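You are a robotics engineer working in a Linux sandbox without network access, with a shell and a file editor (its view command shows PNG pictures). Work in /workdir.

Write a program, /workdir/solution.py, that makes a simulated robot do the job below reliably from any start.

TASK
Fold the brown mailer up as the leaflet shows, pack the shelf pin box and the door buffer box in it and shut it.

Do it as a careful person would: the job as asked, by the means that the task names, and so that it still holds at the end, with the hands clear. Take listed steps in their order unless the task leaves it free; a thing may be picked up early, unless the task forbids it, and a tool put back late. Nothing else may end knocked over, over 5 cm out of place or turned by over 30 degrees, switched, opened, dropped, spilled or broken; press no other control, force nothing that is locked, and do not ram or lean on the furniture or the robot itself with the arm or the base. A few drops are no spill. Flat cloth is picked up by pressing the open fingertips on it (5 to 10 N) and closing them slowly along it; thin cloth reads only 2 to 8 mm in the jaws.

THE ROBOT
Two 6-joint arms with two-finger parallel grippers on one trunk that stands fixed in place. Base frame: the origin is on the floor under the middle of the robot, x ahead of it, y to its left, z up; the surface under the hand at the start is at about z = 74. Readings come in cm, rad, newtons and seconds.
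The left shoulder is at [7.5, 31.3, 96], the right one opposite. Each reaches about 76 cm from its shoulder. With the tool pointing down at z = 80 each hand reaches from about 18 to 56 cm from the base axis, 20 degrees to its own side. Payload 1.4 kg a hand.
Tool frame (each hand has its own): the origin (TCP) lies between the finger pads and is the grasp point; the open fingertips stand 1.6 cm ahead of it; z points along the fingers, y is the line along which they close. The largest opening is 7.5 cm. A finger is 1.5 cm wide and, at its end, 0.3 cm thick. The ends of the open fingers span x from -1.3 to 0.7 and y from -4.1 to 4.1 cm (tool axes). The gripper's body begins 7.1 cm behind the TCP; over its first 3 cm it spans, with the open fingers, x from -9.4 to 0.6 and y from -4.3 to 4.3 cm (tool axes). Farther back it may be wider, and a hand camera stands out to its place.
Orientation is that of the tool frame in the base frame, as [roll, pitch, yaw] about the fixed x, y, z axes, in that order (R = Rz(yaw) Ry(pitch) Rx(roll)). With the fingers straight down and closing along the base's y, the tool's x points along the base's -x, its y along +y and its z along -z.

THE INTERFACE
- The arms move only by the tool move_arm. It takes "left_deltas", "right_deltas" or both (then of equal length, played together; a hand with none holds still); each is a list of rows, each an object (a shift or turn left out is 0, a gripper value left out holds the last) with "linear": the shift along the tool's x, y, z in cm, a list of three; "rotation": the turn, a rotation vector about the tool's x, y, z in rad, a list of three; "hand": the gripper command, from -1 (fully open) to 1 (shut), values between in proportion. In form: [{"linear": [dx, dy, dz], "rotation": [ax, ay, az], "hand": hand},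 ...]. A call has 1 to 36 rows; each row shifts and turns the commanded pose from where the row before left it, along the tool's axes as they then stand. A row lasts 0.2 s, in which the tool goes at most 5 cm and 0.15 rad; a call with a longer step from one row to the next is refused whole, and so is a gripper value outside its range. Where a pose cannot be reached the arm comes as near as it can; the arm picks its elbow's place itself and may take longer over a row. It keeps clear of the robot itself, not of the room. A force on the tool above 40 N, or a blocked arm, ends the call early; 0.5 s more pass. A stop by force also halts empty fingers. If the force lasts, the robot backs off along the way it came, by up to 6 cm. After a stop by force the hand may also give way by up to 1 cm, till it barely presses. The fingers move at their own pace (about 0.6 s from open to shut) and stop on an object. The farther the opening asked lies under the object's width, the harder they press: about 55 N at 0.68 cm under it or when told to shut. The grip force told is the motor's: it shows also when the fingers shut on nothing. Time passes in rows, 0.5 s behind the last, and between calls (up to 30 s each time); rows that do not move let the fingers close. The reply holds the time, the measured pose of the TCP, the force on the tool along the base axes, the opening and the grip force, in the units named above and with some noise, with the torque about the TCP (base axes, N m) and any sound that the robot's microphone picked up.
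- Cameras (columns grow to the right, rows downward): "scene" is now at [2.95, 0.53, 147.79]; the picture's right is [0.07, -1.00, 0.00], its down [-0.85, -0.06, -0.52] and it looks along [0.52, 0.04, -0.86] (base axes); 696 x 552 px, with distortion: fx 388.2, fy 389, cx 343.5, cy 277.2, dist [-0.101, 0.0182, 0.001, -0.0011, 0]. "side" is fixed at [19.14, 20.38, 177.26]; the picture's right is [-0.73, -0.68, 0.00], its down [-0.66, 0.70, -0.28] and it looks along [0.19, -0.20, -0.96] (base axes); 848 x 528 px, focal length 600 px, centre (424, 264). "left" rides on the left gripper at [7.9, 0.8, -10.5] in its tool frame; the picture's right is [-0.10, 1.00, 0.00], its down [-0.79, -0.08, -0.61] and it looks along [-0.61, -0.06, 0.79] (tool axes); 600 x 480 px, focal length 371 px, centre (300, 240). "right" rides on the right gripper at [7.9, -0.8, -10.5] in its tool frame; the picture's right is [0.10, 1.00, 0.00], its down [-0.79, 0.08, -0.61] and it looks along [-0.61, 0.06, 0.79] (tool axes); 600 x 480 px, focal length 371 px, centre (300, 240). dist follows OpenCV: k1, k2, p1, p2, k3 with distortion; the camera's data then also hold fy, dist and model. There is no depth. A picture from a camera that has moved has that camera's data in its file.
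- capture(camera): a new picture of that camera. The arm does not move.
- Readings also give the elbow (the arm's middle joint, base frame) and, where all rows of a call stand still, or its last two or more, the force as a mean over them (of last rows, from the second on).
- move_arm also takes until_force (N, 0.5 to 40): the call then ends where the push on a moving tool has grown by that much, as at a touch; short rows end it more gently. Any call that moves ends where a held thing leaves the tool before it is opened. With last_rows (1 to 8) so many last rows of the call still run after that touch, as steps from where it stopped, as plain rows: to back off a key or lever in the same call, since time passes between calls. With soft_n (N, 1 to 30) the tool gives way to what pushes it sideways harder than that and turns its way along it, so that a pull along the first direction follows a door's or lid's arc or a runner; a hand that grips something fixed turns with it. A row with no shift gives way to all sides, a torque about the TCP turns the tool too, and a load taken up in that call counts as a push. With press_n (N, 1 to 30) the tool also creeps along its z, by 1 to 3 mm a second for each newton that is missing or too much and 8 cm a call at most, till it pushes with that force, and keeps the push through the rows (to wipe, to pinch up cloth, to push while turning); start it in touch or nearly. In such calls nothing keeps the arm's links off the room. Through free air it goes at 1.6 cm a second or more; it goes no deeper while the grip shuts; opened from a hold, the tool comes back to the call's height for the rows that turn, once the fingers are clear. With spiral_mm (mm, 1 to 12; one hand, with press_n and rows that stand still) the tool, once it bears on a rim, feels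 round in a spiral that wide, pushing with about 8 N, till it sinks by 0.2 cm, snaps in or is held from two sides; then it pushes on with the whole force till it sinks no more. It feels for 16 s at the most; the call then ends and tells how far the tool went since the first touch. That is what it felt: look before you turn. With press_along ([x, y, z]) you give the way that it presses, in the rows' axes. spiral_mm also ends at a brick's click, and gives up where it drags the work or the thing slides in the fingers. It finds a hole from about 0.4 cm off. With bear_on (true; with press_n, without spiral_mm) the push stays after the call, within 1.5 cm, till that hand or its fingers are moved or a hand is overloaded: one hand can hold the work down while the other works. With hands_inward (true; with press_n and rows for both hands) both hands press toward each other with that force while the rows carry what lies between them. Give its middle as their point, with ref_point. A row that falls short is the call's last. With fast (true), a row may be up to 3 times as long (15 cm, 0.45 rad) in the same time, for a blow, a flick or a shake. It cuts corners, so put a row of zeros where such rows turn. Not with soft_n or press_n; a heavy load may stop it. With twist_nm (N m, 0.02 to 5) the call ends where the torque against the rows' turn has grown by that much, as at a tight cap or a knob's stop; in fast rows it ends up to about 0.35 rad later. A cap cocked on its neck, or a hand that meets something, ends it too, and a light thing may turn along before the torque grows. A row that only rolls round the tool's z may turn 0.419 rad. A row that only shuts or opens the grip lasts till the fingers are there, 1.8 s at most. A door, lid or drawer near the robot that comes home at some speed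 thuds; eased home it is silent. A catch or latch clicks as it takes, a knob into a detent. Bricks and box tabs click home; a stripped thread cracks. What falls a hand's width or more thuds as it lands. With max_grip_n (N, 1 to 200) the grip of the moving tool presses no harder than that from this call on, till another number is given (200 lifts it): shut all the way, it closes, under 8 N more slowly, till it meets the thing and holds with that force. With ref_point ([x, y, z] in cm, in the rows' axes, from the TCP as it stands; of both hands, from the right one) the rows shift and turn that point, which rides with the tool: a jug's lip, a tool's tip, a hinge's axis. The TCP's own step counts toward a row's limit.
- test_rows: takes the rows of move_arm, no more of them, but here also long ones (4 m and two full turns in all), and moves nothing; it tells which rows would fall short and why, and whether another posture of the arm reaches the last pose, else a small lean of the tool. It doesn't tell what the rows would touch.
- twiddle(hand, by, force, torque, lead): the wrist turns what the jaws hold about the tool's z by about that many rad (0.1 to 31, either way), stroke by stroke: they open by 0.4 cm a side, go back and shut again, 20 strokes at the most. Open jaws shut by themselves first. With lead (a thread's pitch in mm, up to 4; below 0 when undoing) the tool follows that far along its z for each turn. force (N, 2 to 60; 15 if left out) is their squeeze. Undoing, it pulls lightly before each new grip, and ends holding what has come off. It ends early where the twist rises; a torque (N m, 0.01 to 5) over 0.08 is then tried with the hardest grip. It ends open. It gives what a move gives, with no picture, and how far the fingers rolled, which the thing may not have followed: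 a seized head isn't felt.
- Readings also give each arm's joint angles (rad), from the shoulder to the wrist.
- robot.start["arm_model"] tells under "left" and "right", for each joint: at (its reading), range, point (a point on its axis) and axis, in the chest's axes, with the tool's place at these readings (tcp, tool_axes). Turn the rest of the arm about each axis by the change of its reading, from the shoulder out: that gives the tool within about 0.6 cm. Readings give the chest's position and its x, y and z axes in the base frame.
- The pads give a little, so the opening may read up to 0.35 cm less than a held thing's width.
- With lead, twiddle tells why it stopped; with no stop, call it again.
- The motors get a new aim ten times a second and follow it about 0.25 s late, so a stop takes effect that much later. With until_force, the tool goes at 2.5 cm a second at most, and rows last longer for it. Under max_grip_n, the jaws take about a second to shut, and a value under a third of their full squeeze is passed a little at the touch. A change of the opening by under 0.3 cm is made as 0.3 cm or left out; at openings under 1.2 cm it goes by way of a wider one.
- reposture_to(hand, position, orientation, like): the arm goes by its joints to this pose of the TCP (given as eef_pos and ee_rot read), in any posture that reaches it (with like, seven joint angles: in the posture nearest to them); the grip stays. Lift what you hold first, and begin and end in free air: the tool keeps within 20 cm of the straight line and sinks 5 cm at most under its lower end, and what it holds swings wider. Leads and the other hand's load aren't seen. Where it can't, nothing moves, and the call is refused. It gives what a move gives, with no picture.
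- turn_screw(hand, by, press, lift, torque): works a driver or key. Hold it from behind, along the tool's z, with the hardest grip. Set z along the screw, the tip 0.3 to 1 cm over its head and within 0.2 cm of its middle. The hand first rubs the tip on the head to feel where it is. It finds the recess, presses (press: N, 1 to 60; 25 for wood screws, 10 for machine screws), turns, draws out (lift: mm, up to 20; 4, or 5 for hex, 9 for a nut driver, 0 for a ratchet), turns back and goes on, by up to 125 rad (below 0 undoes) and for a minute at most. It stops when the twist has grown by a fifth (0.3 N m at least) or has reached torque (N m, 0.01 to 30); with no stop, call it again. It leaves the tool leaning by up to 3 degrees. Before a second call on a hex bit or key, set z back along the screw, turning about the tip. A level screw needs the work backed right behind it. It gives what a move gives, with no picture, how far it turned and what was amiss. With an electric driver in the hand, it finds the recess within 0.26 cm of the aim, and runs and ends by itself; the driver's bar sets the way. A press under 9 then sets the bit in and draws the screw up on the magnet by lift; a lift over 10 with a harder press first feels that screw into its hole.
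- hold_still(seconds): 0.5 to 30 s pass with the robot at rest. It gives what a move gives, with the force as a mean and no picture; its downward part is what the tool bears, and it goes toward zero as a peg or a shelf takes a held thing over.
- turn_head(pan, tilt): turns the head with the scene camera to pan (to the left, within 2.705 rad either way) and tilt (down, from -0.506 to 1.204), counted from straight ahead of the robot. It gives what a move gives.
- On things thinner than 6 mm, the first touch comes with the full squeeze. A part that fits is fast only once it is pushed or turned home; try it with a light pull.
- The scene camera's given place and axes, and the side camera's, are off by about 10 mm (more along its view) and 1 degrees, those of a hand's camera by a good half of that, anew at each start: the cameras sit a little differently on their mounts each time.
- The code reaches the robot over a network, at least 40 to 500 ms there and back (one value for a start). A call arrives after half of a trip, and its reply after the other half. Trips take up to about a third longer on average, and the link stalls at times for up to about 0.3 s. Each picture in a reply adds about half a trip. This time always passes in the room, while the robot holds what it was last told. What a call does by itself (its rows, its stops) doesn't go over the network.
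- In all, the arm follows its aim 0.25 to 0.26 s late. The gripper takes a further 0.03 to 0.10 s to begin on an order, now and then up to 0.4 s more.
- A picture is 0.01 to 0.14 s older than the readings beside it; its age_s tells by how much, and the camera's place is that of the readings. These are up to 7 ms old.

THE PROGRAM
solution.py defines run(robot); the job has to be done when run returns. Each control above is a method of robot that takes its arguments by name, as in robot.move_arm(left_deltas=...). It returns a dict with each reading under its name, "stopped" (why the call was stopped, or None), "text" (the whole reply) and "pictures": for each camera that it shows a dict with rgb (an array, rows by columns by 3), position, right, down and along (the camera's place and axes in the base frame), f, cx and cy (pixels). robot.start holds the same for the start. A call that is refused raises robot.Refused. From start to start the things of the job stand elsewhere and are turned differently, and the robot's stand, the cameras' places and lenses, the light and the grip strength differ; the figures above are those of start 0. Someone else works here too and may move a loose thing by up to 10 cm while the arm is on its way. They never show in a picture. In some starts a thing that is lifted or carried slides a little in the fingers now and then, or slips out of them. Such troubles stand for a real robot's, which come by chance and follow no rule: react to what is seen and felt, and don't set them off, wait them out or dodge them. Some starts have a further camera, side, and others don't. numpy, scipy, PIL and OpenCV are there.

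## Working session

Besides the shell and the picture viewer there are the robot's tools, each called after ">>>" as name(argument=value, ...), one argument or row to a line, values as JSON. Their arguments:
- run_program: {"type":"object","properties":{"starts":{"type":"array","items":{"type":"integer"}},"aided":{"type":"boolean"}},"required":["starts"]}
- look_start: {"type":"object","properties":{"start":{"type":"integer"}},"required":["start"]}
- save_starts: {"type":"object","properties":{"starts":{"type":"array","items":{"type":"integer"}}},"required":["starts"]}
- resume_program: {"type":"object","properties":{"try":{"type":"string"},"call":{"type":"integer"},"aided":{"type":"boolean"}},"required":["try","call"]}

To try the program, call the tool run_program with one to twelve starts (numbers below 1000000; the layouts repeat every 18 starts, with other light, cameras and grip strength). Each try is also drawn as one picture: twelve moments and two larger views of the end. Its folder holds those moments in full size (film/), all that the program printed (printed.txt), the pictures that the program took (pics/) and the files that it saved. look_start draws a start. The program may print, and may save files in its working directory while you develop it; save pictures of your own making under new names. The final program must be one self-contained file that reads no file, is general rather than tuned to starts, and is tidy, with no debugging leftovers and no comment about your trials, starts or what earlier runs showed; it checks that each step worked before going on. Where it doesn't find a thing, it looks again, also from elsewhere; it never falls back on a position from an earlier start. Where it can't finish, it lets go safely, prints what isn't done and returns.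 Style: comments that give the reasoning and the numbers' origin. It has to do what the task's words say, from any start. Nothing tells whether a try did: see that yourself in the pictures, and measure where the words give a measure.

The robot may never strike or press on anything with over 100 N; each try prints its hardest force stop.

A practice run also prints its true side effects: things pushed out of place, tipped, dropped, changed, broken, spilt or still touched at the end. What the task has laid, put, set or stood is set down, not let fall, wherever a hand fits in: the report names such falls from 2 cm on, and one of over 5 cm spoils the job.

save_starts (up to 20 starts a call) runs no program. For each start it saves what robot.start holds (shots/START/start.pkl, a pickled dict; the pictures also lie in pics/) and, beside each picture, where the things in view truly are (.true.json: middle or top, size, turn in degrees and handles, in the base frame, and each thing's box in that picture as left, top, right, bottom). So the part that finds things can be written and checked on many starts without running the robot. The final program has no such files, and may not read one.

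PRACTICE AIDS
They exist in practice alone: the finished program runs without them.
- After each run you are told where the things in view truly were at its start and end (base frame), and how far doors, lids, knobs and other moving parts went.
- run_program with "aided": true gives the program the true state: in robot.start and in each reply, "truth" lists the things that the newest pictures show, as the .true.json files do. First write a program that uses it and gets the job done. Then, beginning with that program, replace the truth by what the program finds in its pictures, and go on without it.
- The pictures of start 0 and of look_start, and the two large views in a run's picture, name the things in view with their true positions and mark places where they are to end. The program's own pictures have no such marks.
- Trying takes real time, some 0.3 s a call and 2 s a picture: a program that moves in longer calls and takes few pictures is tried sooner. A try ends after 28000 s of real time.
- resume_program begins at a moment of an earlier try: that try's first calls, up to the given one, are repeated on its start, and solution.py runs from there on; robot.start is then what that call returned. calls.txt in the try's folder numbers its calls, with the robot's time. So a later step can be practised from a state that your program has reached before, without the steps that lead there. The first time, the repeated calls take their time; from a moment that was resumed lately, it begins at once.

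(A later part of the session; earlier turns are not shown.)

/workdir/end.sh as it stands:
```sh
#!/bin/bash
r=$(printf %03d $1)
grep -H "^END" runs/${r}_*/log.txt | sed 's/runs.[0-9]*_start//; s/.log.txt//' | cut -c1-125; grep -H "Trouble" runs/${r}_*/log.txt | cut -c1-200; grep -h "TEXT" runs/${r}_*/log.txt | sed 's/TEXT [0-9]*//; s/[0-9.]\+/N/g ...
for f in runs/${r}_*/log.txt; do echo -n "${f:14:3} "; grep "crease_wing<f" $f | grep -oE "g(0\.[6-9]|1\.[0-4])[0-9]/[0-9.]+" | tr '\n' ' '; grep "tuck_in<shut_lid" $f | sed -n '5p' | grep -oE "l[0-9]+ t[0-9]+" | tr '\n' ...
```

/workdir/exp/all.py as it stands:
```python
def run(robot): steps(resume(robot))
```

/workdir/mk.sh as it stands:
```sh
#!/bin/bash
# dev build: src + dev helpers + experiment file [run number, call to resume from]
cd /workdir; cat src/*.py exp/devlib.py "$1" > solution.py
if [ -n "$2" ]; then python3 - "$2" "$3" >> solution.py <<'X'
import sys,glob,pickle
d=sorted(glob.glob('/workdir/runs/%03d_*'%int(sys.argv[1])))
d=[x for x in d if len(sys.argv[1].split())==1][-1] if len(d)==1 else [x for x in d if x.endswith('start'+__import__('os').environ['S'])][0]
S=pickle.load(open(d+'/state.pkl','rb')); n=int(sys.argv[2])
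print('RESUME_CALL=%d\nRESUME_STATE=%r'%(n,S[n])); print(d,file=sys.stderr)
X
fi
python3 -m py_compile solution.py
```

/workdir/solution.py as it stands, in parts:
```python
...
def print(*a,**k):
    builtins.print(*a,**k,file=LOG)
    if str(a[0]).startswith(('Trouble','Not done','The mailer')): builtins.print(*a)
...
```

```bash
cd /workdir && cat src/c3_walls.py src/c4_sides.py src/c5_pack.py
```

```text
# ---------------------------------------------------------------- back wall and front wall
# A crease is elastic for some 13 degrees and then yields under a steady moment. Let go, it
# keeps a good half of its greatest bend, and some more if it was held there for a while.
# So each fold is taken far past its place.

# Moment under which a crease gives way, N cm; about 2 for each cm of its length.
YIELD = {"wall": 42, "side": 26, "ear": 11}
FOLDED = {"back": 8, "lid": 8}      # how unsure these creases are while the lid leans back


def flat_x(job):
    """Where the blank lies for the back wall: the wing within reach, the base clear of the deck."""
    return np.clip(job.far_limit - TUCK_Y - TUCK, 27, 29.7)


def box_x(job):
    """Where the rest is done: the front wall's edge clear of the deck, the leaning lid clear of the leaflet."""
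    return np.clip(job.far_limit - 20, 40.2, 40.7)


def by_one_finger(job, hand, point, lean, gap, push, which, forward=0):
    """A pose from the end of its inner finger (which = 1) or outer finger (-1), with the jaws across the mailer."""
    outward = vec(SIGN[hand] * cos(lean), 0, -sin(lean))
    return job.pose(point + which * outward * (gap + FINGER) / 2, leaning(hand, lean, forward), -ALONG_Y, gap, push)


def curl_wing(job, y, squeeze):
    """Gives the right wing a first bend. One fingertip stands beside its crease, and the hand rolls
    about it while the other pad has the wing's edge by friction alone. Tells whether that held."""
    rig, inset, shut = job.rig, (OPEN - WING) / 2, WING - 0.7
    pivot = vec(WING_X - inset - FINGER, y, CARD)

    def rolled(lean, width, gap, down, up):
        normal = vec(-sin(lean), 0, cos(lean))
        lever = vec(cos(lean), 0, sin(lean)) * (width / 2 + FINGER)
        return job.pose(pivot + lever, sin(19) * ALONG_Y - cos(19) * normal, -ALONG_Y, gap,
                        normal * up - UP * down, np.cross(lever, normal * up + UP * down))

    level = -np.degrees(CARD / OPEN)
    pivot[2] += job.press({"right": rolled(level, OPEN, OPEN, 0, 0)}, 10)["right"]
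    rig.move("right", rolled(level, OPEN, OPEN, 25, -4))
    # The outer finger slides up to the edge only while it bears lightly on the table, so it is relieved by degrees.
    rig.move("right", *[rolled(lean, OPEN - inset, shut, 25, up) for lean, up in np.linspace((level, -4), (1, 5), 22)],
             max_grip_n=squeeze)
    width = rig.opening("right")
    rig.move("right", rolled(10, width, shut, 25, 5), step=0.7)
    held = rig.opening("right") > shut + 0.3
    if held:
        with suppress(Stopped):
            rig.move("right", rolled(28, width, shut, 25, 5), step=0.9)
    free = rig.goal["right"].eased().but(gap=OPEN)
    rig.move("right", free.shifted(0.5 * UP), free.shifted(4 * UP), max_grip_n=FULL_GRIP)
    return held


def scoop_wing(job):
    """The lower finger slides over the table, under the bent wing, and raises it into the jaws."""
    rig = job.rig

    def at(x, z, push=(0, 0, 0), gap=5):
        return by_one_finger(job, "right", vec(WING_X + x, 20.5, z), 55, gap, push, -1)

    rig.move("right", at(WING + 2, 3), step=1.5)
    rig.move("right", at(WING + 1.6, 0.2), at(WING + 1.6, 0.2, (0, 0, -3)), step=0.5)
    rig.move("right", at(WING + 0.6, 0.2, (-2, 0, -3)), at(WING - 1.2, 0.2, (-3, 0, -2)),
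             at(2.7, 1.7, (-1, 0, 3)), step=0.35)
    job.shut_on_card("right", at(2.7, 1.7, gap=0), 20)


def on_wing(job, back, lid, wing, slant, moments=(0, 0), gap=0):
    """The right hand on the right wing, putting these moments on the back wall's and the lid's crease."""
    pose = job.pose((12.9, 20.5, CARD / 2), (-cos(slant), -sin(slant), 0), -ALONG_Y, gap,
                    panel="right wing", back=back, lid=lid, **{"right wing": wing})
    levers = job.local(pose.tip)[1:] - [(HALF_Y, 0), (HALF_Y + WALL * cos(back), WALL * sin(back))]
    # Least effort, with 10 N cm of twist counted as 1 N.
    along, up, twist = np.linalg.lstsq(np.c_[-levers[:, 1], levers[:, 0], [10, 10]], vec(*moments), rcond=None)[0]
    rot = turn(UP, job.shape["yaw"])
    return pose.but(push=rot @ vec(0, along, up), twist=rot @ vec(10 * twist, 0, 0))


def take_wing(job):
    """Gets the right wing between the pads, whether it lies flat or stands in the air."""
    if "back" in job.shape:
        angles = job.shape["back"], job.shape["lid"], job.shape["right wing"]
        job.pinch("right", on_wing(job, *angles, 0, gap=6), 20, 5)
        return
    if not any(curl_wing(job, y, squeeze) for y, squeeze in ((20, 13), (21, 16), (19.5, 11))):
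        raise Trouble("the wing's edge slips off the pad")
    scoop_wing(job)


def back_wall_stands(job):
    job.look([{"back": back, "lid": lid} for back, lid in ((72, -40), (45, -20), (40, 0), (20, 0), (0, 0))], **FOLDED)
    return job.shape["back"] > 52 and job.shape["lid"] < -25


def fold_back_wall(job):
    """The wall is too low to take hold of, so the lid is its handle, and gets bent backward for that."""
    rig = job.rig
    if "back" in job.shape:
        if back_wall_stands(job):
            return
        put_mailer(job, flat_x(job), **FOLDED)
    else:
        put_mailer(job, flat_x(job))
    job.press({"left": job.pose((-5, -2.2, CARD), leaning("left", 11), -ALONG_X)}, 22)
    held = rig.pose("left").tip
    take_wing(job)
    if job.shape.get("lid", 0) > -20:
        job.shape.update({"back": 30, "lid": 0, "right wing": 15})
        rig.move("right", *[on_wing(job, *a) for a in ((15, 5, 40, 5, (40, 20)), (45, 6, 40, 15, (42, 20)),
                                                       (82, 6, 30, 22, (42, 20)), (50, 3, 35, 25, (5, 0)))], step=1)
        job.still_holds("right")
        # Lid and wall now stand in one line, and only a twist of the hand can break that backward.
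        rig.move("right", *[on_wing(job, *a) for a in ((48, -10, 35, 25, (0, -35)), (52, -28, 35, 25, (5, -40)),
                                                       (75, -38, 25, 28, (30, -40)))], step=1, max_grip_n=FULL_GRIP)
    job.shape.update(back=65, lid=-40)
    rig.move("right", on_wing(job, 100, -48, 15, 33, (42, -40)), on_wing(job, 135, -70, 10, 42, (45, -40)),
             on_wing(job, 144, -77, 10, 44, (55, -40)), step=1, max_grip_n=FULL_GRIP)
    rig.wait(20)
    rig.move("right", on_wing(job, 120, -62, 18, 35, (20, -20)), on_wing(job, 88, -42, 35, 24), step=1)
    job.still_holds("right")
    # Both hands take the mailer away from the deck. The holder's tip tells where it has got to.
    onward = vec(box_x(job) - job.shape["x"], 0, 0)
    eased = rig.goal["left"].but(push=(0, 0, -9))
    rig.move("left", eased)
    rig.move_together({"right": [rig.goal["right"], *[rig.goal["right"].shifted(onward)] * 2],
                       "left": [eased.but(push=(5, 0, -9)), eased.shifted(onward).but(push=(5, 0, -9)),
                                eased.shifted(onward)]}, step=0.8)
    job.shape = changed(job.shape, ("x", "y"), rig.pose("left").tip - held)
    job.shape.update({"left back ear": -10, "right back ear": -10})
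    job.lift_off("left")
    crease_front_wall(job)
    if not back_wall_stands(job):
        raise Trouble("the back wall sprang back")


def crease_front_wall(job):
    """With the front wall held down and the base raised by the wing, that crease gets a first bend."""
    rig = job.rig
    job.press({"left": job.pose((-6, -8.8, CARD), leaning("left", 20, 6), -ALONG_X)}, 24)
    held, (rot, shift) = rig.goal["right"].eased(), placements(job.shape)["base"]
    axis, pivot = rot[:, 0], shift - HALF_Y * rot[:, 1]

    def raised(angle, moment):
        lever = turn(axis, angle) @ (held.tip - pivot)
        onward = np.cross(axis, lever)
        return held.but(tip=pivot + lever, rot=turn(axis, angle) @ held.rot, push=moment * onward / (onward @ onward))

    rig.move("right", *[raised(angle, YIELD["wall"]) for angle in (2, 10, 20, 30, 42)], step=1, max_grip_n=FULL_GRIP)
    rig.wait(5)
    rig.move("right", raised(25, 20), raised(10, 0), raised(0, 0), step=1.5)
    free = held.but(gap=4)
    rig.move("right", free, free, free, job.shifted(free, 4, -2.5, 2))
    job.lift_off("left")
    job.shape.update({"front": 12, "right wing": 18})


def on_front_wall(job, angle, moment=YIELD["wall"], clear=0):
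    """The right hand's closed fingers behind the front wall, 1.5 cm from its edge."""
    along, normal, crease = vec(0, -cos(angle), sin(angle)), vec(0, sin(angle), cos(angle)), vec(4, -HALF_Y, CARD / 2)
    if angle <= 90:
        edge = crease + WALL * along
        tip = edge - vec(0, 0.65 + clear, min(np.interp(angle, [20, 70], [2.2, 1.6]), edge[2] - 0.2))
        # While the wall lies low only friction lifts it, which takes a push toward the crease.
        push = moment / WALL * (normal - along * np.interp(angle, [20, 60], [1.05, 0]))
    else:
        tip = crease + (WALL - 1.5) * along - normal * CARD / 2 - 0.5 * sin(angle) * ALONG_Y
        push = moment / (WALL - 1.5) * normal
    fingers = leaning("right", np.interp(angle, [20, 90], [10, 36]), np.interp(angle, [20, 60], [5, 0]))
    return job.pose(tip, fingers, ALONG_X, push=push)


def sweep_front_wall(job, farthest):
    rig = job.rig
    job.press({"left": job.pose((-3.5, 2.2, CARD), leaning("left", 37), -ALONG_X)}, 26)
    holding, angle = rig.goal["left"], job.shape["front"]

    def sweep(poses, step):
        """The holder pushes against the sweeping hand, so that the table needn't."""
        rig.move_together({"right": poses, "left": [holding.but(push=holding.push - pose.push * [1, 1, 0])
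                                                    for pose in poses]}, step=step)

    start = on_front_wall(job, angle, 0, 1.5)
    rig.travel(right=start.shifted(9 * UP))
    rig.move("right", start, on_front_wall(job, angle, 0, 0.3), step=1.5)
    if angle < 25:
        # The fingers roll up toward the edge as it rises, so they back off once and go in deeper.
        sweep([on_front_wall(job, a) for a in np.linspace(angle, 70, 8)], 0.5)
        sweep([on_front_wall(job, *a) for a in ((55, 20), (35, 0), (20, 0, 1.2), (20, 0, 0.3))], 1)
        angle = 20
    sweep([on_front_wall(job, a) for a in np.linspace(angle, farthest - 7, 12)]
          + [on_front_wall(job, farthest, 60)], 0.5)
    if rig.lag("right") < 2:
        rig.wait(30)
        sweep([on_front_wall(job, *a) for a in ((130, 30), (110, 20), (90, 10), (65, 0))], 2.5)
    job.lift_off("right")
    rig.move("right", job.shifted(rig.goal["right"], 7, 0, 0))
    job.lift_off("left")


def fold_front_wall(job):
    """The wall has to end upright within some degrees, else the sides jam on its ears."""
    for farthest in (142, 146, 152, 158):
        put_mailer(job, box_x(job), 1.1, **FOLDED)
        if job.shape.get("front", 0) < 6:
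            take_wing(job)
            crease_front_wall(job)
            job.look(**FOLDED)
        sweep_front_wall(job, farthest)
        job.shape.update({"left front ear": -10, "right front ear": -10})
        job.inspect("right", 11, 15, [{"front": angle} for angle in (86, 70, 45, 25, 5)])
        if job.shape["front"] > 83.5:
            return
    raise Trouble("the front wall springs back")


# ---------------------------------------------------------------- ears and sides

EAR_IN = 75     # an ear that sticks out farther than this holds its side down


def sweep_ear(job, hand, wall):
    """Sweeps an ear round with the closed fingers."""
    rig, s, t, ear = job.rig, SIGN[hand], 1 if wall == "back" else -1, f"{hand} {wall} ear"

    def at(angle, moment=YIELD["ear"]):
        # Pushed hard high up, an ear would tip its wall inward and dig into the side panel. So at the front the
        # tip begins low and leads the way; at the back, where the lid's wing allows no such lean, it begins far out.
        # At a lean of 43 degrees the fingers' slanting edge stands upright, like a rod.
        first, last = (((4.2, 1.3, 39, 15), (4.2, 3.5, 43, 0)) if wall == "front" else
                       ((5.2, 2.6, 47, 2), (4.2, 3.5, 43, 6)))
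        radius, height, lean, forward = (np.interp(angle, [50, 110], ends) for ends in zip(first, last))
        rot, shift = job.frame(ear, **{ear: angle})
        tip = rot @ vec(s * (EAR_X + radius), t * (HALF_Y + height), -0.6) + shift
        return job.pose(tip, leaning(hand, lean, forward), s * ALONG_X, push=rot[:, 2] * moment / radius)

    rot, shift = job.frame(ear, **{ear: min(job.shape[ear], 0)})
    behind = np.max(t * (SLABS[ear] @ rot.T + shift)[:, 1]) + 1.9
    start = job.shifted(at(0, 0), 0, t * behind - job.local(at(0).tip)[1], 0)
    beside = job.shifted(start, s * (EAR_X + EAR + 3) - job.local(start.tip)[0], 0, 0)
    rig.travel(**{hand: job.shifted(beside, 0, -3 * t, 8)})
    rig.move(hand, beside, start)
    # The ear keeps 0.6 of its bend, and its wall gives way by some degrees, the back wall most.
    rig.move(hand, *[at(angle) for angle in np.linspace(0, 164 if wall == "back" else 155, 11)], step=0.6)
    if rig.lag(hand) > 3:
        rig.move(hand, start, beside)
        raise Trouble(f"the {ear} doesn't give way")
    rig.wait(10)
    rig.move(hand, *[at(angle, 0) for angle in (130, 110, 90, 65)], step=1)
    rig.move(hand, job.shifted(rig.goal[hand], 2 * s, 0, 0), job.shifted(rig.goal[hand], 3 * s, 0, 6))
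    job.shape[ear] = 90


def fold_ears(job, hand):
    holder, ears = OTHER[hand], [f"{hand} {wall} ear" for wall in ("back", "front")]
    put_mailer(job, box_x(job), 1.6, **FOLDED)
    job.press({holder: job.pose((SIGN[holder] * 3, -2.5, CARD), leaning(holder, 12, 8), -ALONG_Y)}, 22)
    for wall in ("back", "front"):
        if job.shape[f"{hand} {wall} ear"] < EAR_IN:
            sweep_ear(job, hand, wall)
    job.lift_off(holder)
    job.look(**FOLDED)
    likely = (90, 90), (90, 40), (90, 0), (40, 90), (0, 90), (40, 40), (0, 0)
    job.inspect(hand, 11, 15, [{"front": job.shape["front"] - 4, **dict(zip(ears, angles))} for angles in likely])
    if min(job.shape[ear] for ear in ears) < EAR_IN:
        raise Trouble(f"an ear on the {hand} sprang back")


def right_front_wall(job):
    """Folding the ears has pushed the wall out by some ten degrees, and its crease's friction keeps it there."""
    job.look(**FOLDED)
    hold_by_front(job, "right")
    job.rig.move("right", *[on_front(job, "right", front=angle).but(push=-12 * UP) for angle in (98, 98, 98, 88)],
                 step=0.6)
    job.let_go("right", 4)
    job.inspect("right", 11, 15, [{"front": angle} for angle in (86, 72)])
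    if job.shape["front"] < 81:
        raise Trouble("the front wall leans outward, and the sides would jam on its ears")


def hold_by_ear(job, hand):
    """Pinches a folded back ear, stands the back wall upright by it and bears down."""
    s, ear = SIGN[hand], f"{hand} back ear"

    # The wrist doesn't reach far enough to follow a wall that has sagged.
    forward = turn(ALONG_X, max(85 - job.shape["back"], 0))

    def at(gap):
        pose = job.pose((s * (EAR_X + 3.8), HALF_Y + 3.2, CARD / 2), (-s * sin(25), -cos(25), 0), s * ALONG_X, gap,
                        panel=ear)
        rot = turn(UP, job.shape["yaw"])
        return pose.but(rot=rot @ forward @ rot.T @ pose.rot)

    job.pinch(hand, at(4.5), FULL_GRIP, 9)
    job.shape.update({"back": 90, ear: 86})
    job.rig.move(hand, at(0).but(push=-3 * UP), at(0).but(push=-12 * UP), step=0.6)


def astride_side(job, hand, gap, lean=0, inward=0.4, height=3.6):
    return job.pose((SIGN[hand] * (HALF_X - inward), 0.5, height), leaning(hand, lean, 15), -ALONG_Y, gap)


def hold_by_side(job, hand):
    """Grips a finished side and bears down."""
    job.pinch(hand, astride_side(job, hand, 4), 25, 9)
    job.rig.move(hand, job.rig.goal[hand].but(push=-12 * UP))


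def side_creases(hand, *angles):
    return dict(zip((f"{hand} outer", f"{hand} rim", f"{hand} inner"), angles))


def raise_side(job, hand):
    """Gets a finger under the edge of the side's three panels and stands them up."""
    rig, s, holder = job.rig, SIGN[hand], OTHER[hand]

    def under(angle, clear=0):
        lean, gap = np.interp(angle, [15, 75], [45, 0]), np.interp(angle, [45, 75], [0, 5.5])
        along, normal = vec(s * cos(angle), 0, sin(angle)), vec(-s * sin(angle), 0, cos(angle))
        edge = vec(s * (HALF_X + clear), 0.5, CARD / 2) + (SIDE_X - HALF_X) * along
        point = edge + 2.6 * leaning(hand, lean) + 0.6 * vec(s * cos(lean), 0, -sin(lean))
        push = (normal - along * cos(angle)) * (clear == 0) * YIELD["side"] / (SIDE_X - HALF_X)
        return by_one_finger(job, hand, point, lean, gap, push, 1, 15)

    # The holder tips the box, so that the panel's edge leaves the table.
    held, (rot, shift) = rig.goal[holder], placements(job.shape)["base"]
    pivot, tilt = rot @ vec(-s * HALF_X, 0, 0) + shift, turn(rot[:, 1], -s * 8)
    tipped = Pose(pivot + tilt @ (held.tip - pivot), tilt @ held.rot, held.gap, -4 * UP, -s * 30 * rot[:, 1])
    rig.move(holder, tipped, step=0.6)
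    rig.travel(**{hand: under(13, 4).shifted(7 * UP)})
    rig.move(hand, under(13, 4), under(13, 0.5), step=1.2)
    rig.move_together({holder: [held], hand: [under(20)]}, step=0.5)
    rig.move(hand, *[under(angle) for angle in (30, 45, 60, 75, 90)], step=0.8)


def curl_side(job, hand):
    """The inner finger takes the inner wall over the ears and down, till the jaws are astride the side."""
    rig, s, radius = job.rig, SIGN[hand], 4.0

    def over(bend):
        rim = min(0.6 * bend, 90)
        rot, shift = job.frame(f"{hand} inner", **side_creases(hand, 90, rim, bend - rim))
        point = rot @ vec(s * (INNER_X + radius), 0.5, -FINGER / 2) + shift
        gap = np.clip(HALF_X - s * point[0] + np.interp(bend, [95, 115], [1.2, 0]), 0.8, 5.5)
        push = rot[:, 2] * YIELD["side"] / radius
        if bend > 90:       # from here on the jaws do the sideways part
            push = vec(-s, 0, push[2] * (bend < 140))
        return by_one_finger(job, hand, point, 0, gap if bend > 60 else 5.5, push, 1, 15)

    def beside(outer, lean, gap, down=0):
        normal = vec(-s * sin(outer), 0, cos(outer))
        point = vec(s * (HALF_X + 4.5 * cos(outer)), 0.5, 4.5 * sin(outer)) - FINGER * normal
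        return by_one_finger(job, hand, point, lean, gap, 4 * normal - down * UP, -1, 25)

    if job.shape[f"{hand} rim"] < 30:
        raise_side(job, hand)
        way = [over(bend) for bend in (20, 40, 60, 75, 90, 105)]
    else:
        # A side that has sprung back keeps its curl. The outer finger stands it up, and the hand rolls over it.
        way = [beside(*a) for a in ((35, 55, OPEN), (65, 55, OPEN), (90, 55, OPEN), (90, 30, 6, 3), (90, 15, 5, 5))]
        rig.travel(**{hand: job.shifted(way[0].eased(), 6 * s, 0, 7)})
        rig.move(hand, job.shifted(way[0].eased(), 6 * s, 0, 0))
    rig.move(hand, *way, *[over(bend) for bend in (120, 135, 150)], step=0.5, max_grip_n=FULL_GRIP)


def snap_tabs(job, hand):
    """Squeezes the inner wall home. Rolling the hand lets it ride up, so that its two tabs pass
    over the base; then the pads wipe it down, and the tabs drop into their slots."""
    rig, clicks = job.rig, job.rig.clicks

    def at(*args):
        return astride_side(job, hand, *args)

    rig.move(hand, at(2.0, 0, 1.0), *[at(0, 2, 0.8)] * 4, step=0.3, max_grip_n=FULL_GRIP)
    if rig.opening(hand) < 0.6:
        raise Trouble(f"the {hand} side is not between the fingers")
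    rig.move(hand, *[at(0, 9, 0.5)] * 4, at(0), at(0), step=0.5)
    rig.move(hand, *[at(2.6)] * 4)
    high, low = at(0, -3, 0.4, 3.0), at(0, -3, 0.4, 2.2)
    for lean in (6, 9, 6, 12, 9):
        if rig.clicks >= clicks + 2:
            break
        rig.move(hand, at(2.6, lean, 0.4, 3.0))
        rig.move(hand, *[at(0, lean, 0.4, 3.0)] * 6, max_grip_n=25)
        rig.move(hand, *[at(0, a, 0.4, 3.0) for a in (0, 0, -6, -6, -3)], step=0.5)
        rig.move(hand, *[high] * 4, max_grip_n=12)
        with suppress(Stopped):
            rig.move(hand, high.but(push=-15 * UP), *[low.but(push=-20 * UP)] * 5, step=0.15)
        rig.move(hand, low, *[low.but(gap=2.6)] * 3, at(2.6), max_grip_n=FULL_GRIP)
    if rig.clicks == clicks:
        raise Trouble(f"the {hand} side's tabs didn't click home")


def fold_side(job, hand):
    """Folds one side up, over the ears and down inside, while the other hand has the box in its grip."""
    holder, outer = OTHER[hand], f"{hand} outer"
    if outer in job.shape:
        likely = (0, 0, 0), (4, 25, 0), (25, 0, 0), (48, 5, 5), (52, 55, 45), (90, 80, 100)
        job.look([side_creases(hand, *angles) for angles in likely], **FOLDED)
        if job.shape[outer] < 10 < job.shape[f"{hand} rim"]:
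            # The side has bent at its rim and not at its foot, so an ear holds it down.
            job.shape.update({f"{hand} back ear": EAR_IN - 1, f"{hand} front ear": EAR_IN - 1})
            fold_ears(job, hand)
            if f"{holder} outer" not in job.shape:
                right_front_wall(job)
    else:
        put_mailer(job, box_x(job), 2, **FOLDED)
        job.shape.update(side_creases(hand, 0, 0, 0))
    if f"{holder} outer" in job.shape:
        hold_by_side(job, holder)
    else:
        hold_by_ear(job, holder)
    if job.shape[outer] < 80:
        curl_side(job, hand)
    else:
        job.rig.travel(**{hand: astride_side(job, hand, 5).back(9)})
        job.rig.move(hand, astride_side(job, hand, 5))
    snap_tabs(job, hand)
    job.shape.update(side_creases(hand, 90, 80, 100), front=90, back=90,
                     **{f"{hand} back ear": 90, f"{hand} front ear": 90})
    job.let_go(hand)
    job.let_go(holder, 3, 5)
    job.lift_off(holder)


def seat_tabs(job):
    """A press on each rim takes the tabs all the way into their slots."""
    job.look(lid=8)
    for hand in HANDS:
        higher = job.press(
            {hand: job.pose((SIGN[hand] * (HALF_X - 0.6), -1, WALL + CARD), -UP, SIGN[hand] * ALONG_X)}, 24)
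        job.lift_off(hand)
        job.park()
        if abs(higher[hand]) > 1:
            raise Trouble(f"the {hand} rim is not at its height")
        job.shape.update(side_creases(hand, 90, 90, 90))


# ---------------------------------------------------------------- packing

ITEM_GRIP = 10      # N; the boxes are light cartons
SLOT = 4.0          # x of an item's middle: lying lengthwise, they leave 2 cm to the lid's wings and 3 between them


def half_extent(job, name, seen):
    return np.abs(turn(UP, seen.yaw - job.shape["yaw"])) @ ITEMS[name][0] / 2


def lies_clear(job, name, seen):
    """The wings' edges come down at x = 8.5 on either side, and the tuck's edge at y = -6."""
    (x, y, _), half = job.local(seen.top), half_extent(job, name, seen)
    return abs(x) + half[0] < 8.2 and y - half[1] > -5.7


def set_down(job, hand, pose):
    """Goes down toward the pose till the hand, or what it holds, rests on something."""
    with suppress(Stopped):
        job.rig.move(hand, pose, step=0.3, until_force=9)


def carry_in(job, name, seen, floor=TABLE):
    """Picks an item up from floor and sets it down in the box. It stays low but for the way over the side."""
    rig, hand, (_, width, height) = job.rig, job.hand_for[name], ITEMS[name][0]
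    s = SIGN[hand]
    low = 0.55      # of the fingertips over what the item lies on
    lean = 12       # toward the camera, which keeps the fingers' broad side off the back wall

    def grasp(sighting):
        """Across the width. Of the two ways round, that with the camera nearer the shoulder is in the wrist's range."""
        x, y, _ = rig.arms[hand].points[0] - sighting.top
        home = np.degrees(np.arctan2(y, x))
        camera = turn(UP, home + wrap(sighting.yaw - home, 180))[:, 0]
        return Pose(sighting.top - (height - low) * UP, axes(-cos(lean) * UP - sin(lean) * camera, camera), OPEN)

    pose = hover(job, hand, name, seen, grasp, floor)
    rig.move(hand, pose.shifted(2.5 * UP))
    rig.move(hand, pose, step=0.25, until_force=13)
    if abs(rig.shut(hand, pose.but(gap=0), ITEM_GRIP) - width) > 0.6:
        raise Trouble(f"the fingers don't hold the {name} across its width")
    inside = job.pose((s * SLOT, 0.3, CARD + low), leaning(hand, 0, lean), -ALONG_Y)
    beside, over = job.shifted(inside, 16 * s, 0, 3), (WALL + 1.6) * UP
    try:
        rig.move(hand, pose.but(gap=0).shifted(3 * UP))
        rig.travel(**{hand: beside})
        rig.move(hand, job.shifted(inside, 13 * s, 0, 0).shifted(over), inside.shifted(over))
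        rig.move(hand, inside.shifted(UP), step=1.5)
    except Trouble:
        if rig.opening(hand) > width - 0.6:
            set_down(job, hand, rig.goal[hand].but(gap=0).shifted((TABLE + low - rig.goal[hand].tip[2]) * UP))
        raise
    rig.move(hand, inside, inside.shifted(-0.1 * UP), step=0.3)
    job.let_go(hand, width + 1.2, 11)


def ease_in(job, name, seen):
    """A fingertip on its top takes an item away from the walls, while the other hand holds the box."""
    x, y, _ = job.local(seen.top)
    hand = "right" if x > 0 else "left"

    def on_top(x, y):
        return job.pose((x, y, CARD + ITEMS[name][0][2]), leaning(hand, 8, 20), -ALONG_Y)

    begin = on_top(x, np.clip(y, -3, 3))
    end = on_top(SIGN[hand] * min(abs(x), 6.6 - half_extent(job, name, seen)[0]), 0.5)
    hold_by_front(job, OTHER[hand])
    job.rig.travel(**{hand: begin.shifted(9 * UP)})
    set_down(job, hand, begin)
    slide(job, {hand: np.linspace(job.rig.pose(hand).tip, end.tip, 5)}, {hand: [end.rot] * 5}, 8)
    job.let_go(OTHER[hand])


def pack(job, name):
    put_mailer(job, box_x(job), 1.4, lid=8)
    view = job.rig.look("scene")
    for _ in range(4):
        seen = find_item(view, name, TABLE + CARD)
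        # As the head sees them, items in the box lie within x = 8, and those on the table beyond 13.
        x, y, _ = np.abs(job.local(seen.top)) if seen else [np.inf] * 3
        if x > 12.7 or y > HALF_Y + 1.8:
            carry_in(job, name, put_aside(job, name, 22))
        elif x > 9:
            rim = TABLE + WALL + CARD
            carry_in(job, name, find_item(view, name, rim) or seen, rim)
        elif not lies_clear(job, name, seen):
            ease_in(job, name, seen)
        else:
            return
        view = job.look(lid=8)
    raise Trouble(f"the {name} doesn't lie in its place in the mailer")
```

```bash
cd /workdir && ./mk.sh exp/all.py && echo built
```

```text
built
```

>>> run_program(
  starts=[720499,721,726,729,731,735],
  aided=true,
)

```text
start 720499: the program ran to its end; ended at 1088 s after 382 calls; force stops 0; side effects: none; picture: runs/106_start720499/film.png
truly, at the start (base frame, cm): brown mailer middle [24.9, 1.6, 74.1], turned -78.0 degrees; shelf pin box middle [59.4, 39.4, 74.9], turned 70.0 degrees; brown mailer inside top [25.3, 1.7, 74.3], turned -78.0 degrees; door buffer box middle [47.2, -44.2, 74.9], turned 169.0 degrees; brown mailer left inner wall middle [20.6, 22.1, 74.1], turned to 0.0 degrees (shut 90.0, open 0.0); brown mailer right inner wall middle [29.2, -18.8, 74.1], turned to 0.0 degrees (shut 90.0, open 0.0); brown mailer left wall top middle [21.3, 18.8, 74.1], turned to 0.0 degrees (shut 90.0, open 0.0); brown mailer right wall top middle [28.5, -15.5, 74.1], turned to 0.0 degrees (shut 90.0, open 0.0); brown mailer left back ear middle [31.6, 16.8, 74.1], turned to 0.0 degrees (shut 90.0, open 0.0); brown mailer left outer wall middle [22.0, 15.3, 74.1], turned to 0.0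 degrees (shut 90.0, open 0.0); brown mailer left lid wing middle [41.6, 17.5, 74.1], turned to 0.0 degrees (shut 90.0, open 0.0); brown mailer right front ear middle [18.2, -13.5, 74.1], turned to -0.0 degrees (shut 90.0, open 0.0); brown mailer right outer wall middle [27.8, -12.1, 74.1], turned to 0.0 degrees (shut 90.0, open 0.0)
truly, at the end (base frame, cm): brown mailer middle [40.3, 1.6, 74.1], turned -87.0 degrees; shelf pin box middle [40.3, 5.8, 75.2], turned 2.0 degrees; brown mailer inside top [40.7, 1.6, 74.3], turned -87.0 degrees; door buffer box middle [40.7, -2.5, 75.2], turned -177.0 degrees; brown mailer left wall top middle [39.7, 12.1, 80.5], turned to 90.2 degrees (shut 90.0, open 0.0)
truly, parts that move: brown mailer left inner wall turns from 90 (shut) to 0 (open) degrees: 0 at the start, 0 to 109.1 on the way, 89.2 at the end; brown mailer right inner wall turns from 90 (shut) to 0 (open) degrees: 0 at the start, 0 to 108.9 on the way, 85.7 at the end; brown mailer left wall top turns from 90 (shut) to 0 (open) degrees: 0 at the start, 0 to 99.2 on the way, 90.2 at the end; brown mailer right wall top turns from 90 (shut) to 0 (open) degrees: 0 at the start, -0.1 to 99.1 on the way, 93.6 at the end; brown mailer left back ear turns from 90 (shut) to 0 (open) degrees: 0 at the start, -16.2 to 155.4 on the way, 89.6 at the end; brown mailer left outer wall turns from 90 (shut) to 0 (open) degrees: 0 at the start, 0 to 90.4 on the way, 89.6 at the end; brown mailer left lid wing turns from 90 (shut) to 0 (open) degrees: 0 at the start, 0 to 165.2 on the way, 91.1 at the end; brown mailer right front ear turns from 90 (shut) to 0 (open) degrees: -0 at the start, -24.8 to 154.9 on the way, 89.6 at the end

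start 721: the program ran to its end; ended at 1038 s after 403 calls; force stops 0; side effects: none; picture: runs/106_start721/film.png
truly, at the start (base frame, cm): brown mailer middle [28.6, 3.6, 74.1], turned -65.0 degrees; shelf pin box middle [39.4, 36.8, 74.9], turned -160.0 degrees; brown mailer inside top [28.9, 3.8, 74.3], turned -65.0 degrees; door buffer box middle [43.1, -24.3, 74.9], turned 171.0 degrees; brown mailer left lid wing middle [41.1, 22.9, 74.1], turned to 0.0 degrees (shut 90.0, open 0.0); brown mailer left back ear middle [31.5, 19.9, 74.1], turned to 0.0 degrees (shut 90.0, open 0.0); brown mailer right front ear middle [25.6, -12.7, 74.1], turned to -0.0 degrees (shut 90.0, open 0.0); brown mailer front wall middle [19.7, -0.6, 74.1], turned to 0.0 degrees (shut 90.0, open 0.0); brown mailer right outer wall middle [34.5, -9.0, 74.1], turned to 0.0 degrees (shut 90.0, open 0.0); brown mailer right wall top middle [36.0, -12.2, 74.1], turned to 0.0 degrees (shut 90.0, open 0.0); brown mailer right inner wall middle [37.5, -15.3, 74.1], turned to 0.0 degrees (shut 90.0, open 0.0); brown mailer left outer wall middle [22.6, 16.3, 74.1], turned to 0.0 degrees (shut 90.0, open 0.0); brown mailer left wall top middle [21.1, 19.4, 74.1], turned to 0.0 degrees (shut 90.0, open 0.0); brown mailer lid middle [46.1, 11.9, 74.1], turned to -0.0 degrees (shut 90.0, open 0.0); brown mailer left inner wall middle [19.6, 22.5, 74.1], turned to 0.0 degrees (shut 90.0, open 0.0); brown mailer right back ear middle [43.1, -4.4, 74.1], turned to 0.0 degrees (shut 90.0, open 0.0)
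truly, at the end (base frame, cm): brown mailer middle [41.5, 0.1, 74.1], turned -85.0 degrees; shelf pin box middle [41.3, 4.1, 75.2], turned -175.0 degrees; door buffer box middle [42.2, -3.9, 75.2], turned -175.0 degrees; brown mailer left wall top middle [40.5, 10.6, 80.4], turned to 92.4 degrees (shut 90.0, open 0.0)
truly, parts that move: brown mailer left lid wing turns from 90 (shut) to 0 (open) degrees: 0 at the start, 0 to 165 on the way, 91.6 at the end; brown mailer left back ear turns from 90 (shut) to 0 (open) degrees: 0 at the start, -16.3 to 157.4 on the way, 89.6 at the end; brown mailer right front ear turns from 90 (shut) to 0 (open) degrees: -0 at the start, -22.1 to 157 on the way, 89.6 at the end; brown mailer front wall turns from 90 (shut) to 0 (open) degrees: 0 at the start, 0 to 144.3 on the way, 89.4 at the end; brown mailer right outer wall turns from 90 (shut) to 0 (open) degrees: 0 at the start, 0 to 90.4 on the way, 89.6 at the end; brown mailer right wall top turns from 90 (shut) to 0 (open) degrees: 0 at the start, -0.1 to 98.7 on the way, 92.2 at the end; brown mailer right inner wall turns from 90 (shut) to 0 (open) degrees: 0 at the start, 0 to 102.5 on the way, 87.2 at the end; brown mailer left outer wall turns from 90 (shut) to 0 (open) degrees: 0 at the start, 0 to 90.5 on the way, 89.6 at the end

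start 726: the program ran to its end; ended at 1169 s after 429 calls; force stops 0; side effects: none; picture: runs/106_start726/film.png
truly, at the start (base frame, cm): brown mailer middle [43.3, -4.9, 74.1], turned 108.0 degrees; shelf pin box middle [27.4, 28.9, 74.9], turned 1.0 degrees; brown mailer inside top [42.9, -5.0, 74.3], turned 108.0 degrees; door buffer box middle [62.9, -28.6, 74.9], turned -90.0 degrees; brown mailer right back ear middle [29.9, 4.9, 74.1], turned to 0.0 degrees (shut 90.0, open 0.0); brown mailer right lid wing middle [20.9, 0.5, 74.1], turned to 0.0 degrees (shut 90.0, open 0.0); brown mailer right wall top middle [37.9, 11.7, 74.1], turned to 0.0 degrees (shut 90.0, open 0.0); brown mailer right inner wall middle [36.8, 15.0, 74.1], turned to 0.0 degrees (shut 90.0, open 0.0); brown mailer right outer wall middle [39.0, 8.4, 74.1], turned to 0.0 degrees (shut 90.0, open 0.0); brown mailer back wall middle [34.0, -7.9, 74.1], turned to -0.0 degrees (shut 90.0, open 0.0); brown mailer lid middle [24.8, -10.9, 74.1], turned to 0.0 degrees (shut 90.0, open 0.0); brown mailer right front ear middle [48.3, 10.9, 74.1], turned to -0.0 degrees (shut 90.0, open 0.0); brown mailer tuck flap middle [16.0, -13.8, 74.1], turned to -0.0 degrees (shut 90.0, open 0.0); brown mailer front wall middle [52.6, -1.8, 74.1], turned to 0.0 degrees (shut 90.0, open 0.0); brown mailer left lid wing middle [28.4, -22.4, 74.1], turned to 0.0 degrees (shut 90.0, open 0.0); brown mailer left back ear middle [38.3, -20.7, 74.1], turned to 0.0 degrees (shut 90.0, open 0.0)
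truly, at the end (base frame, cm): brown mailer middle [42.1, -0.7, 74.1], turned -90.0 degrees; shelf pin box middle [42.9, 3.2, 75.2], turned -1.0 degrees; brown mailer inside top [42.5, -0.7, 74.3], turned -90.0 degrees; door buffer box middle [42.5, -5.0, 75.2], turned 0.0 degrees; brown mailer left wall top middle [42.0, 9.9, 80.4], turned to 91.6 degrees (shut 90.0, open 0.0)
truly, parts that move: brown mailer right back ear turns from 90 (shut) to 0 (open) degrees: 0 at the start, -14.6 to 152.2 on the way, 89.6 at the end; brown mailer right lid wing turns from 90 (shut) to 0 (open) degrees: 0 at the start, 0 to 165 on the way, 91.1 at the end; brown mailer right wall top turns from 90 (shut) to 0 (open) degrees: 0 at the start, -0.1 to 99.1 on the way, 90.5 at the end; brown mailer right inner wall turns from 90 (shut) to 0 (open) degrees: 0 at the start, 0 to 104.4 on the way, 88.8 at the end; brown mailer right outer wall turns from 90 (shut) to 0 (open) degrees: 0 at the start, 0 to 90.4 on the way, 89.6 at the end; brown mailer back wall turns from 90 (shut) to 0 (open) degrees: -0 at the start, -0 to 141.9 on the way, 91 at the end; brown mailer lid turns from 90 (shut) to 0 (open) degrees: 0 at the start, -76.6 to 91 on the way, 91 at the end; brown mailer right front ear turns from 90 (shut) to 0 (open) degrees: -0 at the start, -22.8 to 152.6 on the way, 89.6 at the end

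start 729: the program ran to its end; ended at 1052 s after 384 calls; force stops 0; side effects: none; picture: runs/106_start729/film.png
truly, at the start (base frame, cm): brown mailer middle [26.9, 11.8, 74.1], turned -107.0 degrees; shelf pin box middle [42.6, 38.3, 74.9], turned 132.0 degrees; brown mailer inside top [27.3, 11.7, 74.3], turned -107.0 degrees; door buffer box middle [53.5, -11.9, 74.9], turned -132.0 degrees; brown mailer left inner wall middle [33.0, 31.8, 74.1], turned to 0.0 degrees (shut 90.0, open 0.0); brown mailer left wall top middle [32.0, 28.5, 74.1], turned to 0.0 degrees (shut 90.0, open 0.0); brown mailer left front ear middle [21.6, 27.5, 74.1], turned to -0.0 degrees (shut 90.0, open 0.0); brown mailer left outer wall middle [31.0, 25.2, 74.1], turned to 0.0 degrees (shut 90.0, open 0.0); brown mailer right lid wing middle [42.2, -5.4, 74.1], turned to 0.0 degrees (shut 90.0, open 0.0); brown mailer right inner wall middle [20.9, -8.2, 74.1], turned to 0.0 degrees (shut 90.0, open 0.0); brown mailer right back ear middle [32.3, -3.9, 74.1], turned to 0.0 degrees (shut 90.0, open 0.0)
truly, at the end (base frame, cm): brown mailer middle [43.7, 0.7, 74.1], turned -87.0 degrees; shelf pin box middle [43.6, 4.7, 75.2], turned -177.0 degrees; brown mailer inside top [44.1, 0.7, 74.3], turned -87.0 degrees; door buffer box middle [44.6, -3.3, 75.2], turned -177.0 degrees
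truly, parts that move: brown mailer left inner wall turns from 90 (shut) to 0 (open) degrees: 0 at the start, 0 to 105.5 on the way, 87.1 at the end; brown mailer left wall top turns from 90 (shut) to 0 (open) degrees: 0 at the start, -0.1 to 99.1 on the way, 92.2 at the end; brown mailer left front ear turns from 90 (shut) to 0 (open) degrees: -0 at the start, -24.9 to 158.6 on the way, 89.6 at the end; brown mailer left outer wall turns from 90 (shut) to 0 (open) degrees: 0 at the start, 0 to 90.5 on the way, 89.6 at the end; brown mailer right lid wing turns from 90 (shut) to 0 (open) degrees: 0 at the start, 0 to 165.3 on the way, 91.1 at the end; brown mailer right inner wall turns from 90 (shut) to 0 (open) degrees: 0 at the start, 0 to 108.9 on the way, 89.5 at the end; brown mailer right back ear turns from 90 (shut) to 0 (open) degrees: 0 at the start, -20.1 to 155.1 on the way, 89.6 at the end; brown mailer left back ear turns from 90 (shut) to 0 (open) degrees: 0 at the start, -20.1 to 160.7 on the way, 89.6 at the end

start 731: the program ran to its end; ended at 1022 s after 397 calls; force stops 0; side effects: none; picture: runs/106_start731/film.png
truly, at the start (base frame, cm): brown mailer middle [33.2, -1.3, 74.1], turned -87.0 degrees; shelf pin box middle [29.4, 31.2, 74.9], turned 13.0 degrees; brown mailer inside top [33.6, -1.2, 74.3], turned -87.0 degrees; door buffer box middle [28.2, -37.7, 74.9], turned 40.0 degrees; brown mailer right wall top middle [34.3, -18.7, 74.1], turned to 0.0 degrees (shut 90.0, open 0.0); brown mailer left outer wall middle [32.4, 12.7, 74.1], turned to 0.0 degrees (shut 90.0, open 0.0); brown mailer right outer wall middle [34.1, -15.2, 74.1], turned to 0.0 degrees (shut 90.0, open 0.0); brown mailer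 right inner wall middle [34.5, -22.1, 74.1], turned to 0.0 degrees (shut 90.0, open 0.0); brown mailer left wall top middle [32.2, 16.2, 74.1], turned to 0.0 degrees (shut 90.0, open 0.0); brown mailer left front ear middle [22.8, 11.6, 74.1], turned to -0.0 degrees (shut 90.0, open 0.0); brown mailer right back ear middle [43.7, -14.1, 74.1], turned to 0.0 degrees (shut 90.0, open 0.0); brown mailer left inner wall middle [32.0, 19.6, 74.1], turned to 0.0 degrees (shut 90.0, open 0.0); brown mailer left back ear middle [42.1, 12.8, 74.1], turned to 0.0 degrees (shut 90.0, open 0.0); brown mailer right front ear middle [24.4, -15.3, 74.1], turned to -0.0 degrees (shut 90.0, open 0.0); brown mailer front wall middle [23.5, -1.8, 74.1], turned to 0.0 degrees (shut 90.0, open 0.0); brown mailer back wall middle [43.0, -0.7, 74.1], turned to -0.0 degrees (shut 90.0, open 0.0)
truly, at the end (base frame, cm): brown mailer middle [41.5, 0.5, 74.1], turned -84.0 degrees; shelf pin box middle [41.6, 4.6, 75.2], turned 5.0 degrees; brown mailer inside top [41.9, 0.6, 74.3], turned -84.0 degrees; door buffer box middle [42.1, -3.5, 75.2], turned 5.0 degrees; brown mailer left wall top middle [40.4, 11.0, 80.5], turned to 89.3 degrees (shut 90.0, open 0.0)
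truly, parts that move: brown mailer right wall top turns from 90 (shut) to 0 (open) degrees: 0 at the start, -0.1 to 99 on the way, 89.9 at the end; brown mailer left outer wall turns from 90 (shut) to 0 (open) degrees: 0 at the start, 0 to 90.4 on the way, 89.6 at the end; brown mailer right outer wall turns from 90 (shut) to 0 (open) degrees: 0 at the start, 0 to 90.4 on the way, 89.6 at the end; brown mailer right inner wall turns from 90 (shut) to 0 (open) degrees: 0 at the start, 0 to 110.4 on the way, 89.5 at the end; brown mailer left wall top turns from 90 (shut) to 0 (open) degrees: 0 at the start, -0.1 to 99 on the way, 89.3 at the end; brown mailer left front ear turns from 90 (shut) to 0 (open) degrees: -0 at the start, -21.4 to 160.9 on the way, 89.6 at the end; brown mailer right back ear turns from 90 (shut) to 0 (open) degrees: 0 at the start, -11.8 to 150.7 on the way, 89.6 at the end; brown mailer left inner wall turns from 90 (shut) to 0 (open) degrees: 0 at the start, 0 to 109.5 on the way, 90.1 at the end

start 735: the program ran to its end; ended at 1063 s after 394 calls; force stops 0; side effects: none; picture: runs/106_start735/film.png
truly, at the start (base frame, cm): brown mailer middle [25.6, -3.6, 74.1], turned -101.0 degrees; shelf pin box middle [40.7, 26.9, 74.9], turned 158.0 degrees; brown mailer inside top [26.0, -3.7, 74.3], turned -101.0 degrees; door buffer box middle [54.3, -32.7, 74.9], turned 11.0 degrees; brown mailer left wall top middle [28.9, 13.6, 74.1], turned to 0.0 degrees (shut 90.0, open 0.0); brown mailer left outer wall middle [28.3, 10.2, 74.1], turned to 0.0 degrees (shut 90.0, open 0.0); brown mailer left inner wall middle [29.6, 17.0, 74.1], turned to 0.0 degrees (shut 90.0, open 0.0); brown mailer left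 back ear middle [37.7, 7.8, 74.1], turned to 0.0 degrees (shut 90.0, open 0.0); brown mailer left front ear middle [18.7, 11.5, 74.1], turned to -0.0 degrees (shut 90.0, open 0.0); brown mailer left lid wing middle [47.1, 4.5, 74.1], turned to 0.0 degrees (shut 90.0, open 0.0); brown mailer back wall middle [35.2, -5.5, 74.1], turned to -0.0 degrees (shut 90.0, open 0.0); brown mailer front wall middle [16.0, -1.7, 74.1], turned to 0.0 degrees (shut 90.0, open 0.0); brown mailer lid middle [44.7, -7.3, 74.1], turned to -0.0 degrees (shut 90.0, open 0.0); brown mailer right inner wall middle [21.6, -24.1, 74.1], turned to 0.0 degrees (shut 90.0, open 0.0); brown mailer right outer wall middle [22.9, -17.3, 74.1], turned to 0.0 degrees (shut 90.0, open 0.0); brown mailer right wall top middle [22.2, -20.7, 74.1], turned to 0.0 degrees (shut 90.0, open 0.0)
truly, at the end (base frame, cm): brown mailer middle [41.7, 1.2, 74.1], turned -84.0 degrees; shelf pin box middle [41.7, 5.6, 75.2], turned -174.0 degrees; brown mailer inside top [42.1, 1.3, 74.3], turned -84.0 degrees; door buffer box middle [42.3, -2.8, 75.2], turned 6.0 degrees
truly, parts that move: brown mailer left wall top turns from 90 (shut) to 0 (open) degrees: 0 at the start, -0.1 to 99.2 on the way, 89.7 at the end; brown mailer left outer wall turns from 90 (shut) to 0 (open) degrees: 0 at the start, 0 to 90.4 on the way, 89.6 at the end; brown mailer left inner wall turns from 90 (shut) to 0 (open) degrees: 0 at the start, 0 to 109.1 on the way, 89.6 at the end; brown mailer left back ear turns from 90 (shut) to 0 (open) degrees: 0 at the start, -9.8 to 150.9 on the way, 89.6 at the end; brown mailer left front ear turns from 90 (shut) to 0 (open) degrees: -0 at the start, -24.6 to 155.5 on the way,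 89.6 at the end; brown mailer left lid wing turns from 90 (shut) to 0 (open) degrees: 0 at the start, 0 to 165.3 on the way, 91 at the end; brown mailer back wall turns from 90 (shut) to 0 (open) degrees: -0 at the start, -0 to 139.6 on the way, 91.1 at the end; brown mailer front wall turns from 90 (shut) to 0 (open) degrees: 0 at the start, 0 to 145.2 on the way, 89.3 at the end
```

```bash
cd /workdir && ./end.sh 106; for f in runs/106_*/log.txt; do grep "crease_wing<f" $f | grep -oE "( l-?[0-9]+)? (E[0-9,]* )?(L[0-9,]* )?(R[0-9,]* )?W[0-9,-]+" | sed 's/ [ELR][0-9,]*//g' | tr '\n' ';'; echo; done; cat src/*.py > solution.py; python3 -m py_compile solution.py; awk 'length>120' solution.py | wc -l; wc -l solution.py; md5sum solution.py; grep -nE "truth|pickle|open\(|TODO|debug|trial|earlier|\bstart [0-9]" solution.py; cp -r src old/src107; cp solution.py old/solution_run107.py; python3 -c "
import random
random.seed(107); L=list(range(18)); random.shuffle(L)
print([random.randrange(2000,55000)*18+l for l in L])"
```

```text
720499:END [] #382 t1088 T 40.3 1.6 -87 f89 b91 l91 t89 E90,90,90,90 L90,90,89 R90,94,86 W91,93 s[40.3, 5.8, 75.2]2 d[40.7, -
721:END [] #403 t1038 T 41.5 0.1 -85 f89 b91 l91 t88 E90,90,90,90 L90,92,87 R90,92,87 W92,92 s[41.3, 4.1, 75.2]-175 d[42.2, -
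726:END [] #429 t1168 T 42.1 -0.7 -90 f89 b91 l91 t89 E90,90,90,90 L90,92,88 R90,90,89 W93,91 s[42.9, 3.2, 75.2]-1 d[42.5, -5
729:END [] #384 t1052 T 43.7 0.7 -87 f89 b91 l91 t89 E90,90,90,90 L90,92,87 R90,90,90 W92,91 s[43.6, 4.7, 75.2]-177 d[44.6, -
731:END [] #397 t1022 T 41.5 0.5 -84 f89 b91 l91 t89 E90,90,90,90 L90,89,90 R90,90,90 W90,91 s[41.6, 4.6, 75.2]5 d[42.1, -3.5
735:END [] #394 t1063 T 41.7 1.2 -84 f89 b91 l91 t89 E90,90,90,90 L90,90,90 R90,90,90 W91,92 s[41.7, 5.6, 75.2]-174 d[42.3, -
     12     heard: click, click
      1     the right forearm leant on something, up to N N
      1     the left forearm leant on something, up to N N
720 g0.88/2.2 g0.92/1.9 l72 t102 54.1(53.4) 72.8(72.1) 89.1(91.0) 
721 g0.99/2.1 g1.03/2.1 l74 t101 54.5(53.4) 75.1(74.0) 89.0(91.1) 
726 g0.74/2.0 g1.05/1.3 l74 t101 53.4(52.9) 73.9(73.9) 88.5(91.0) 
729 g0.95/1.3 g1.02/1.4 l73 t102 53.6(52.0) 75.2(73.3) 89.8(90.8) 
731 g1.04/2.4 g0.99/1.8 l73 t102 53.4(52.2) 74.4(73.4) 90.6(91.0) 
735 g0.91/2.6 g1.04/1.5 l73 t102 53.6(52.8) 73.4(72.8) 88.1(91.0) 
 W64,19; W58,19; l-2 W95,19; W134,19; W165,19; W91,19; l2 W91,63; W91,60; l-5 W91,103; l2 W91,142; l2 W91,168; l2 W91,94;
 l2 W63,19; l2 W60,19; W97,19; W138,19; W165,19; W92,19; l2 W92,63; l2 W92,60; l-4 W92,103; W92,143; W92,166; W92,92;
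 W62,19; l2 W60,19; l-3 W101,19; l2 W144,19; l2 W172,19; l2 W93,19; l2 W93,62; l2 W93,59; l-3 W93,101; l2 W93,139; l2 W93,165; l2 W93,91;
 W63,19; l2 W60,19; l-4 W103,19; W140,19; l2 W167,19; l2 W92,19; l2 W92,63; l2 W92,59; l-4 W92,101; W92,141; W92,165; W92,91;
 l2 W62,19; l2 W60,19; l-3 W99,19; l2 W138,19; W164,19; W90,19; l2 W90,63; l2 W90,59; l-5 W90,103; W90,142; W90,166; W90,92;
 l-2 W64,19; l-2 W58,19; l-3 W98,19; W134,19; l2 W165,19; l2 W91,19; l2 W91,64; l2 W91,59; l-2 W91,98; l3 W91,140; l2 W91,165; l2 W91,92;
0
1873 solution.py
af9c28a6eb00ae8f74af6d2d37c1ee8d  solution.py
[731727, 264405, 216851, 902495, 666644, 200646, 324035, 474940, 169702, 126253, 225836, 110706, 617546, 257386, 216912, 576321, 355189, 140263]
```

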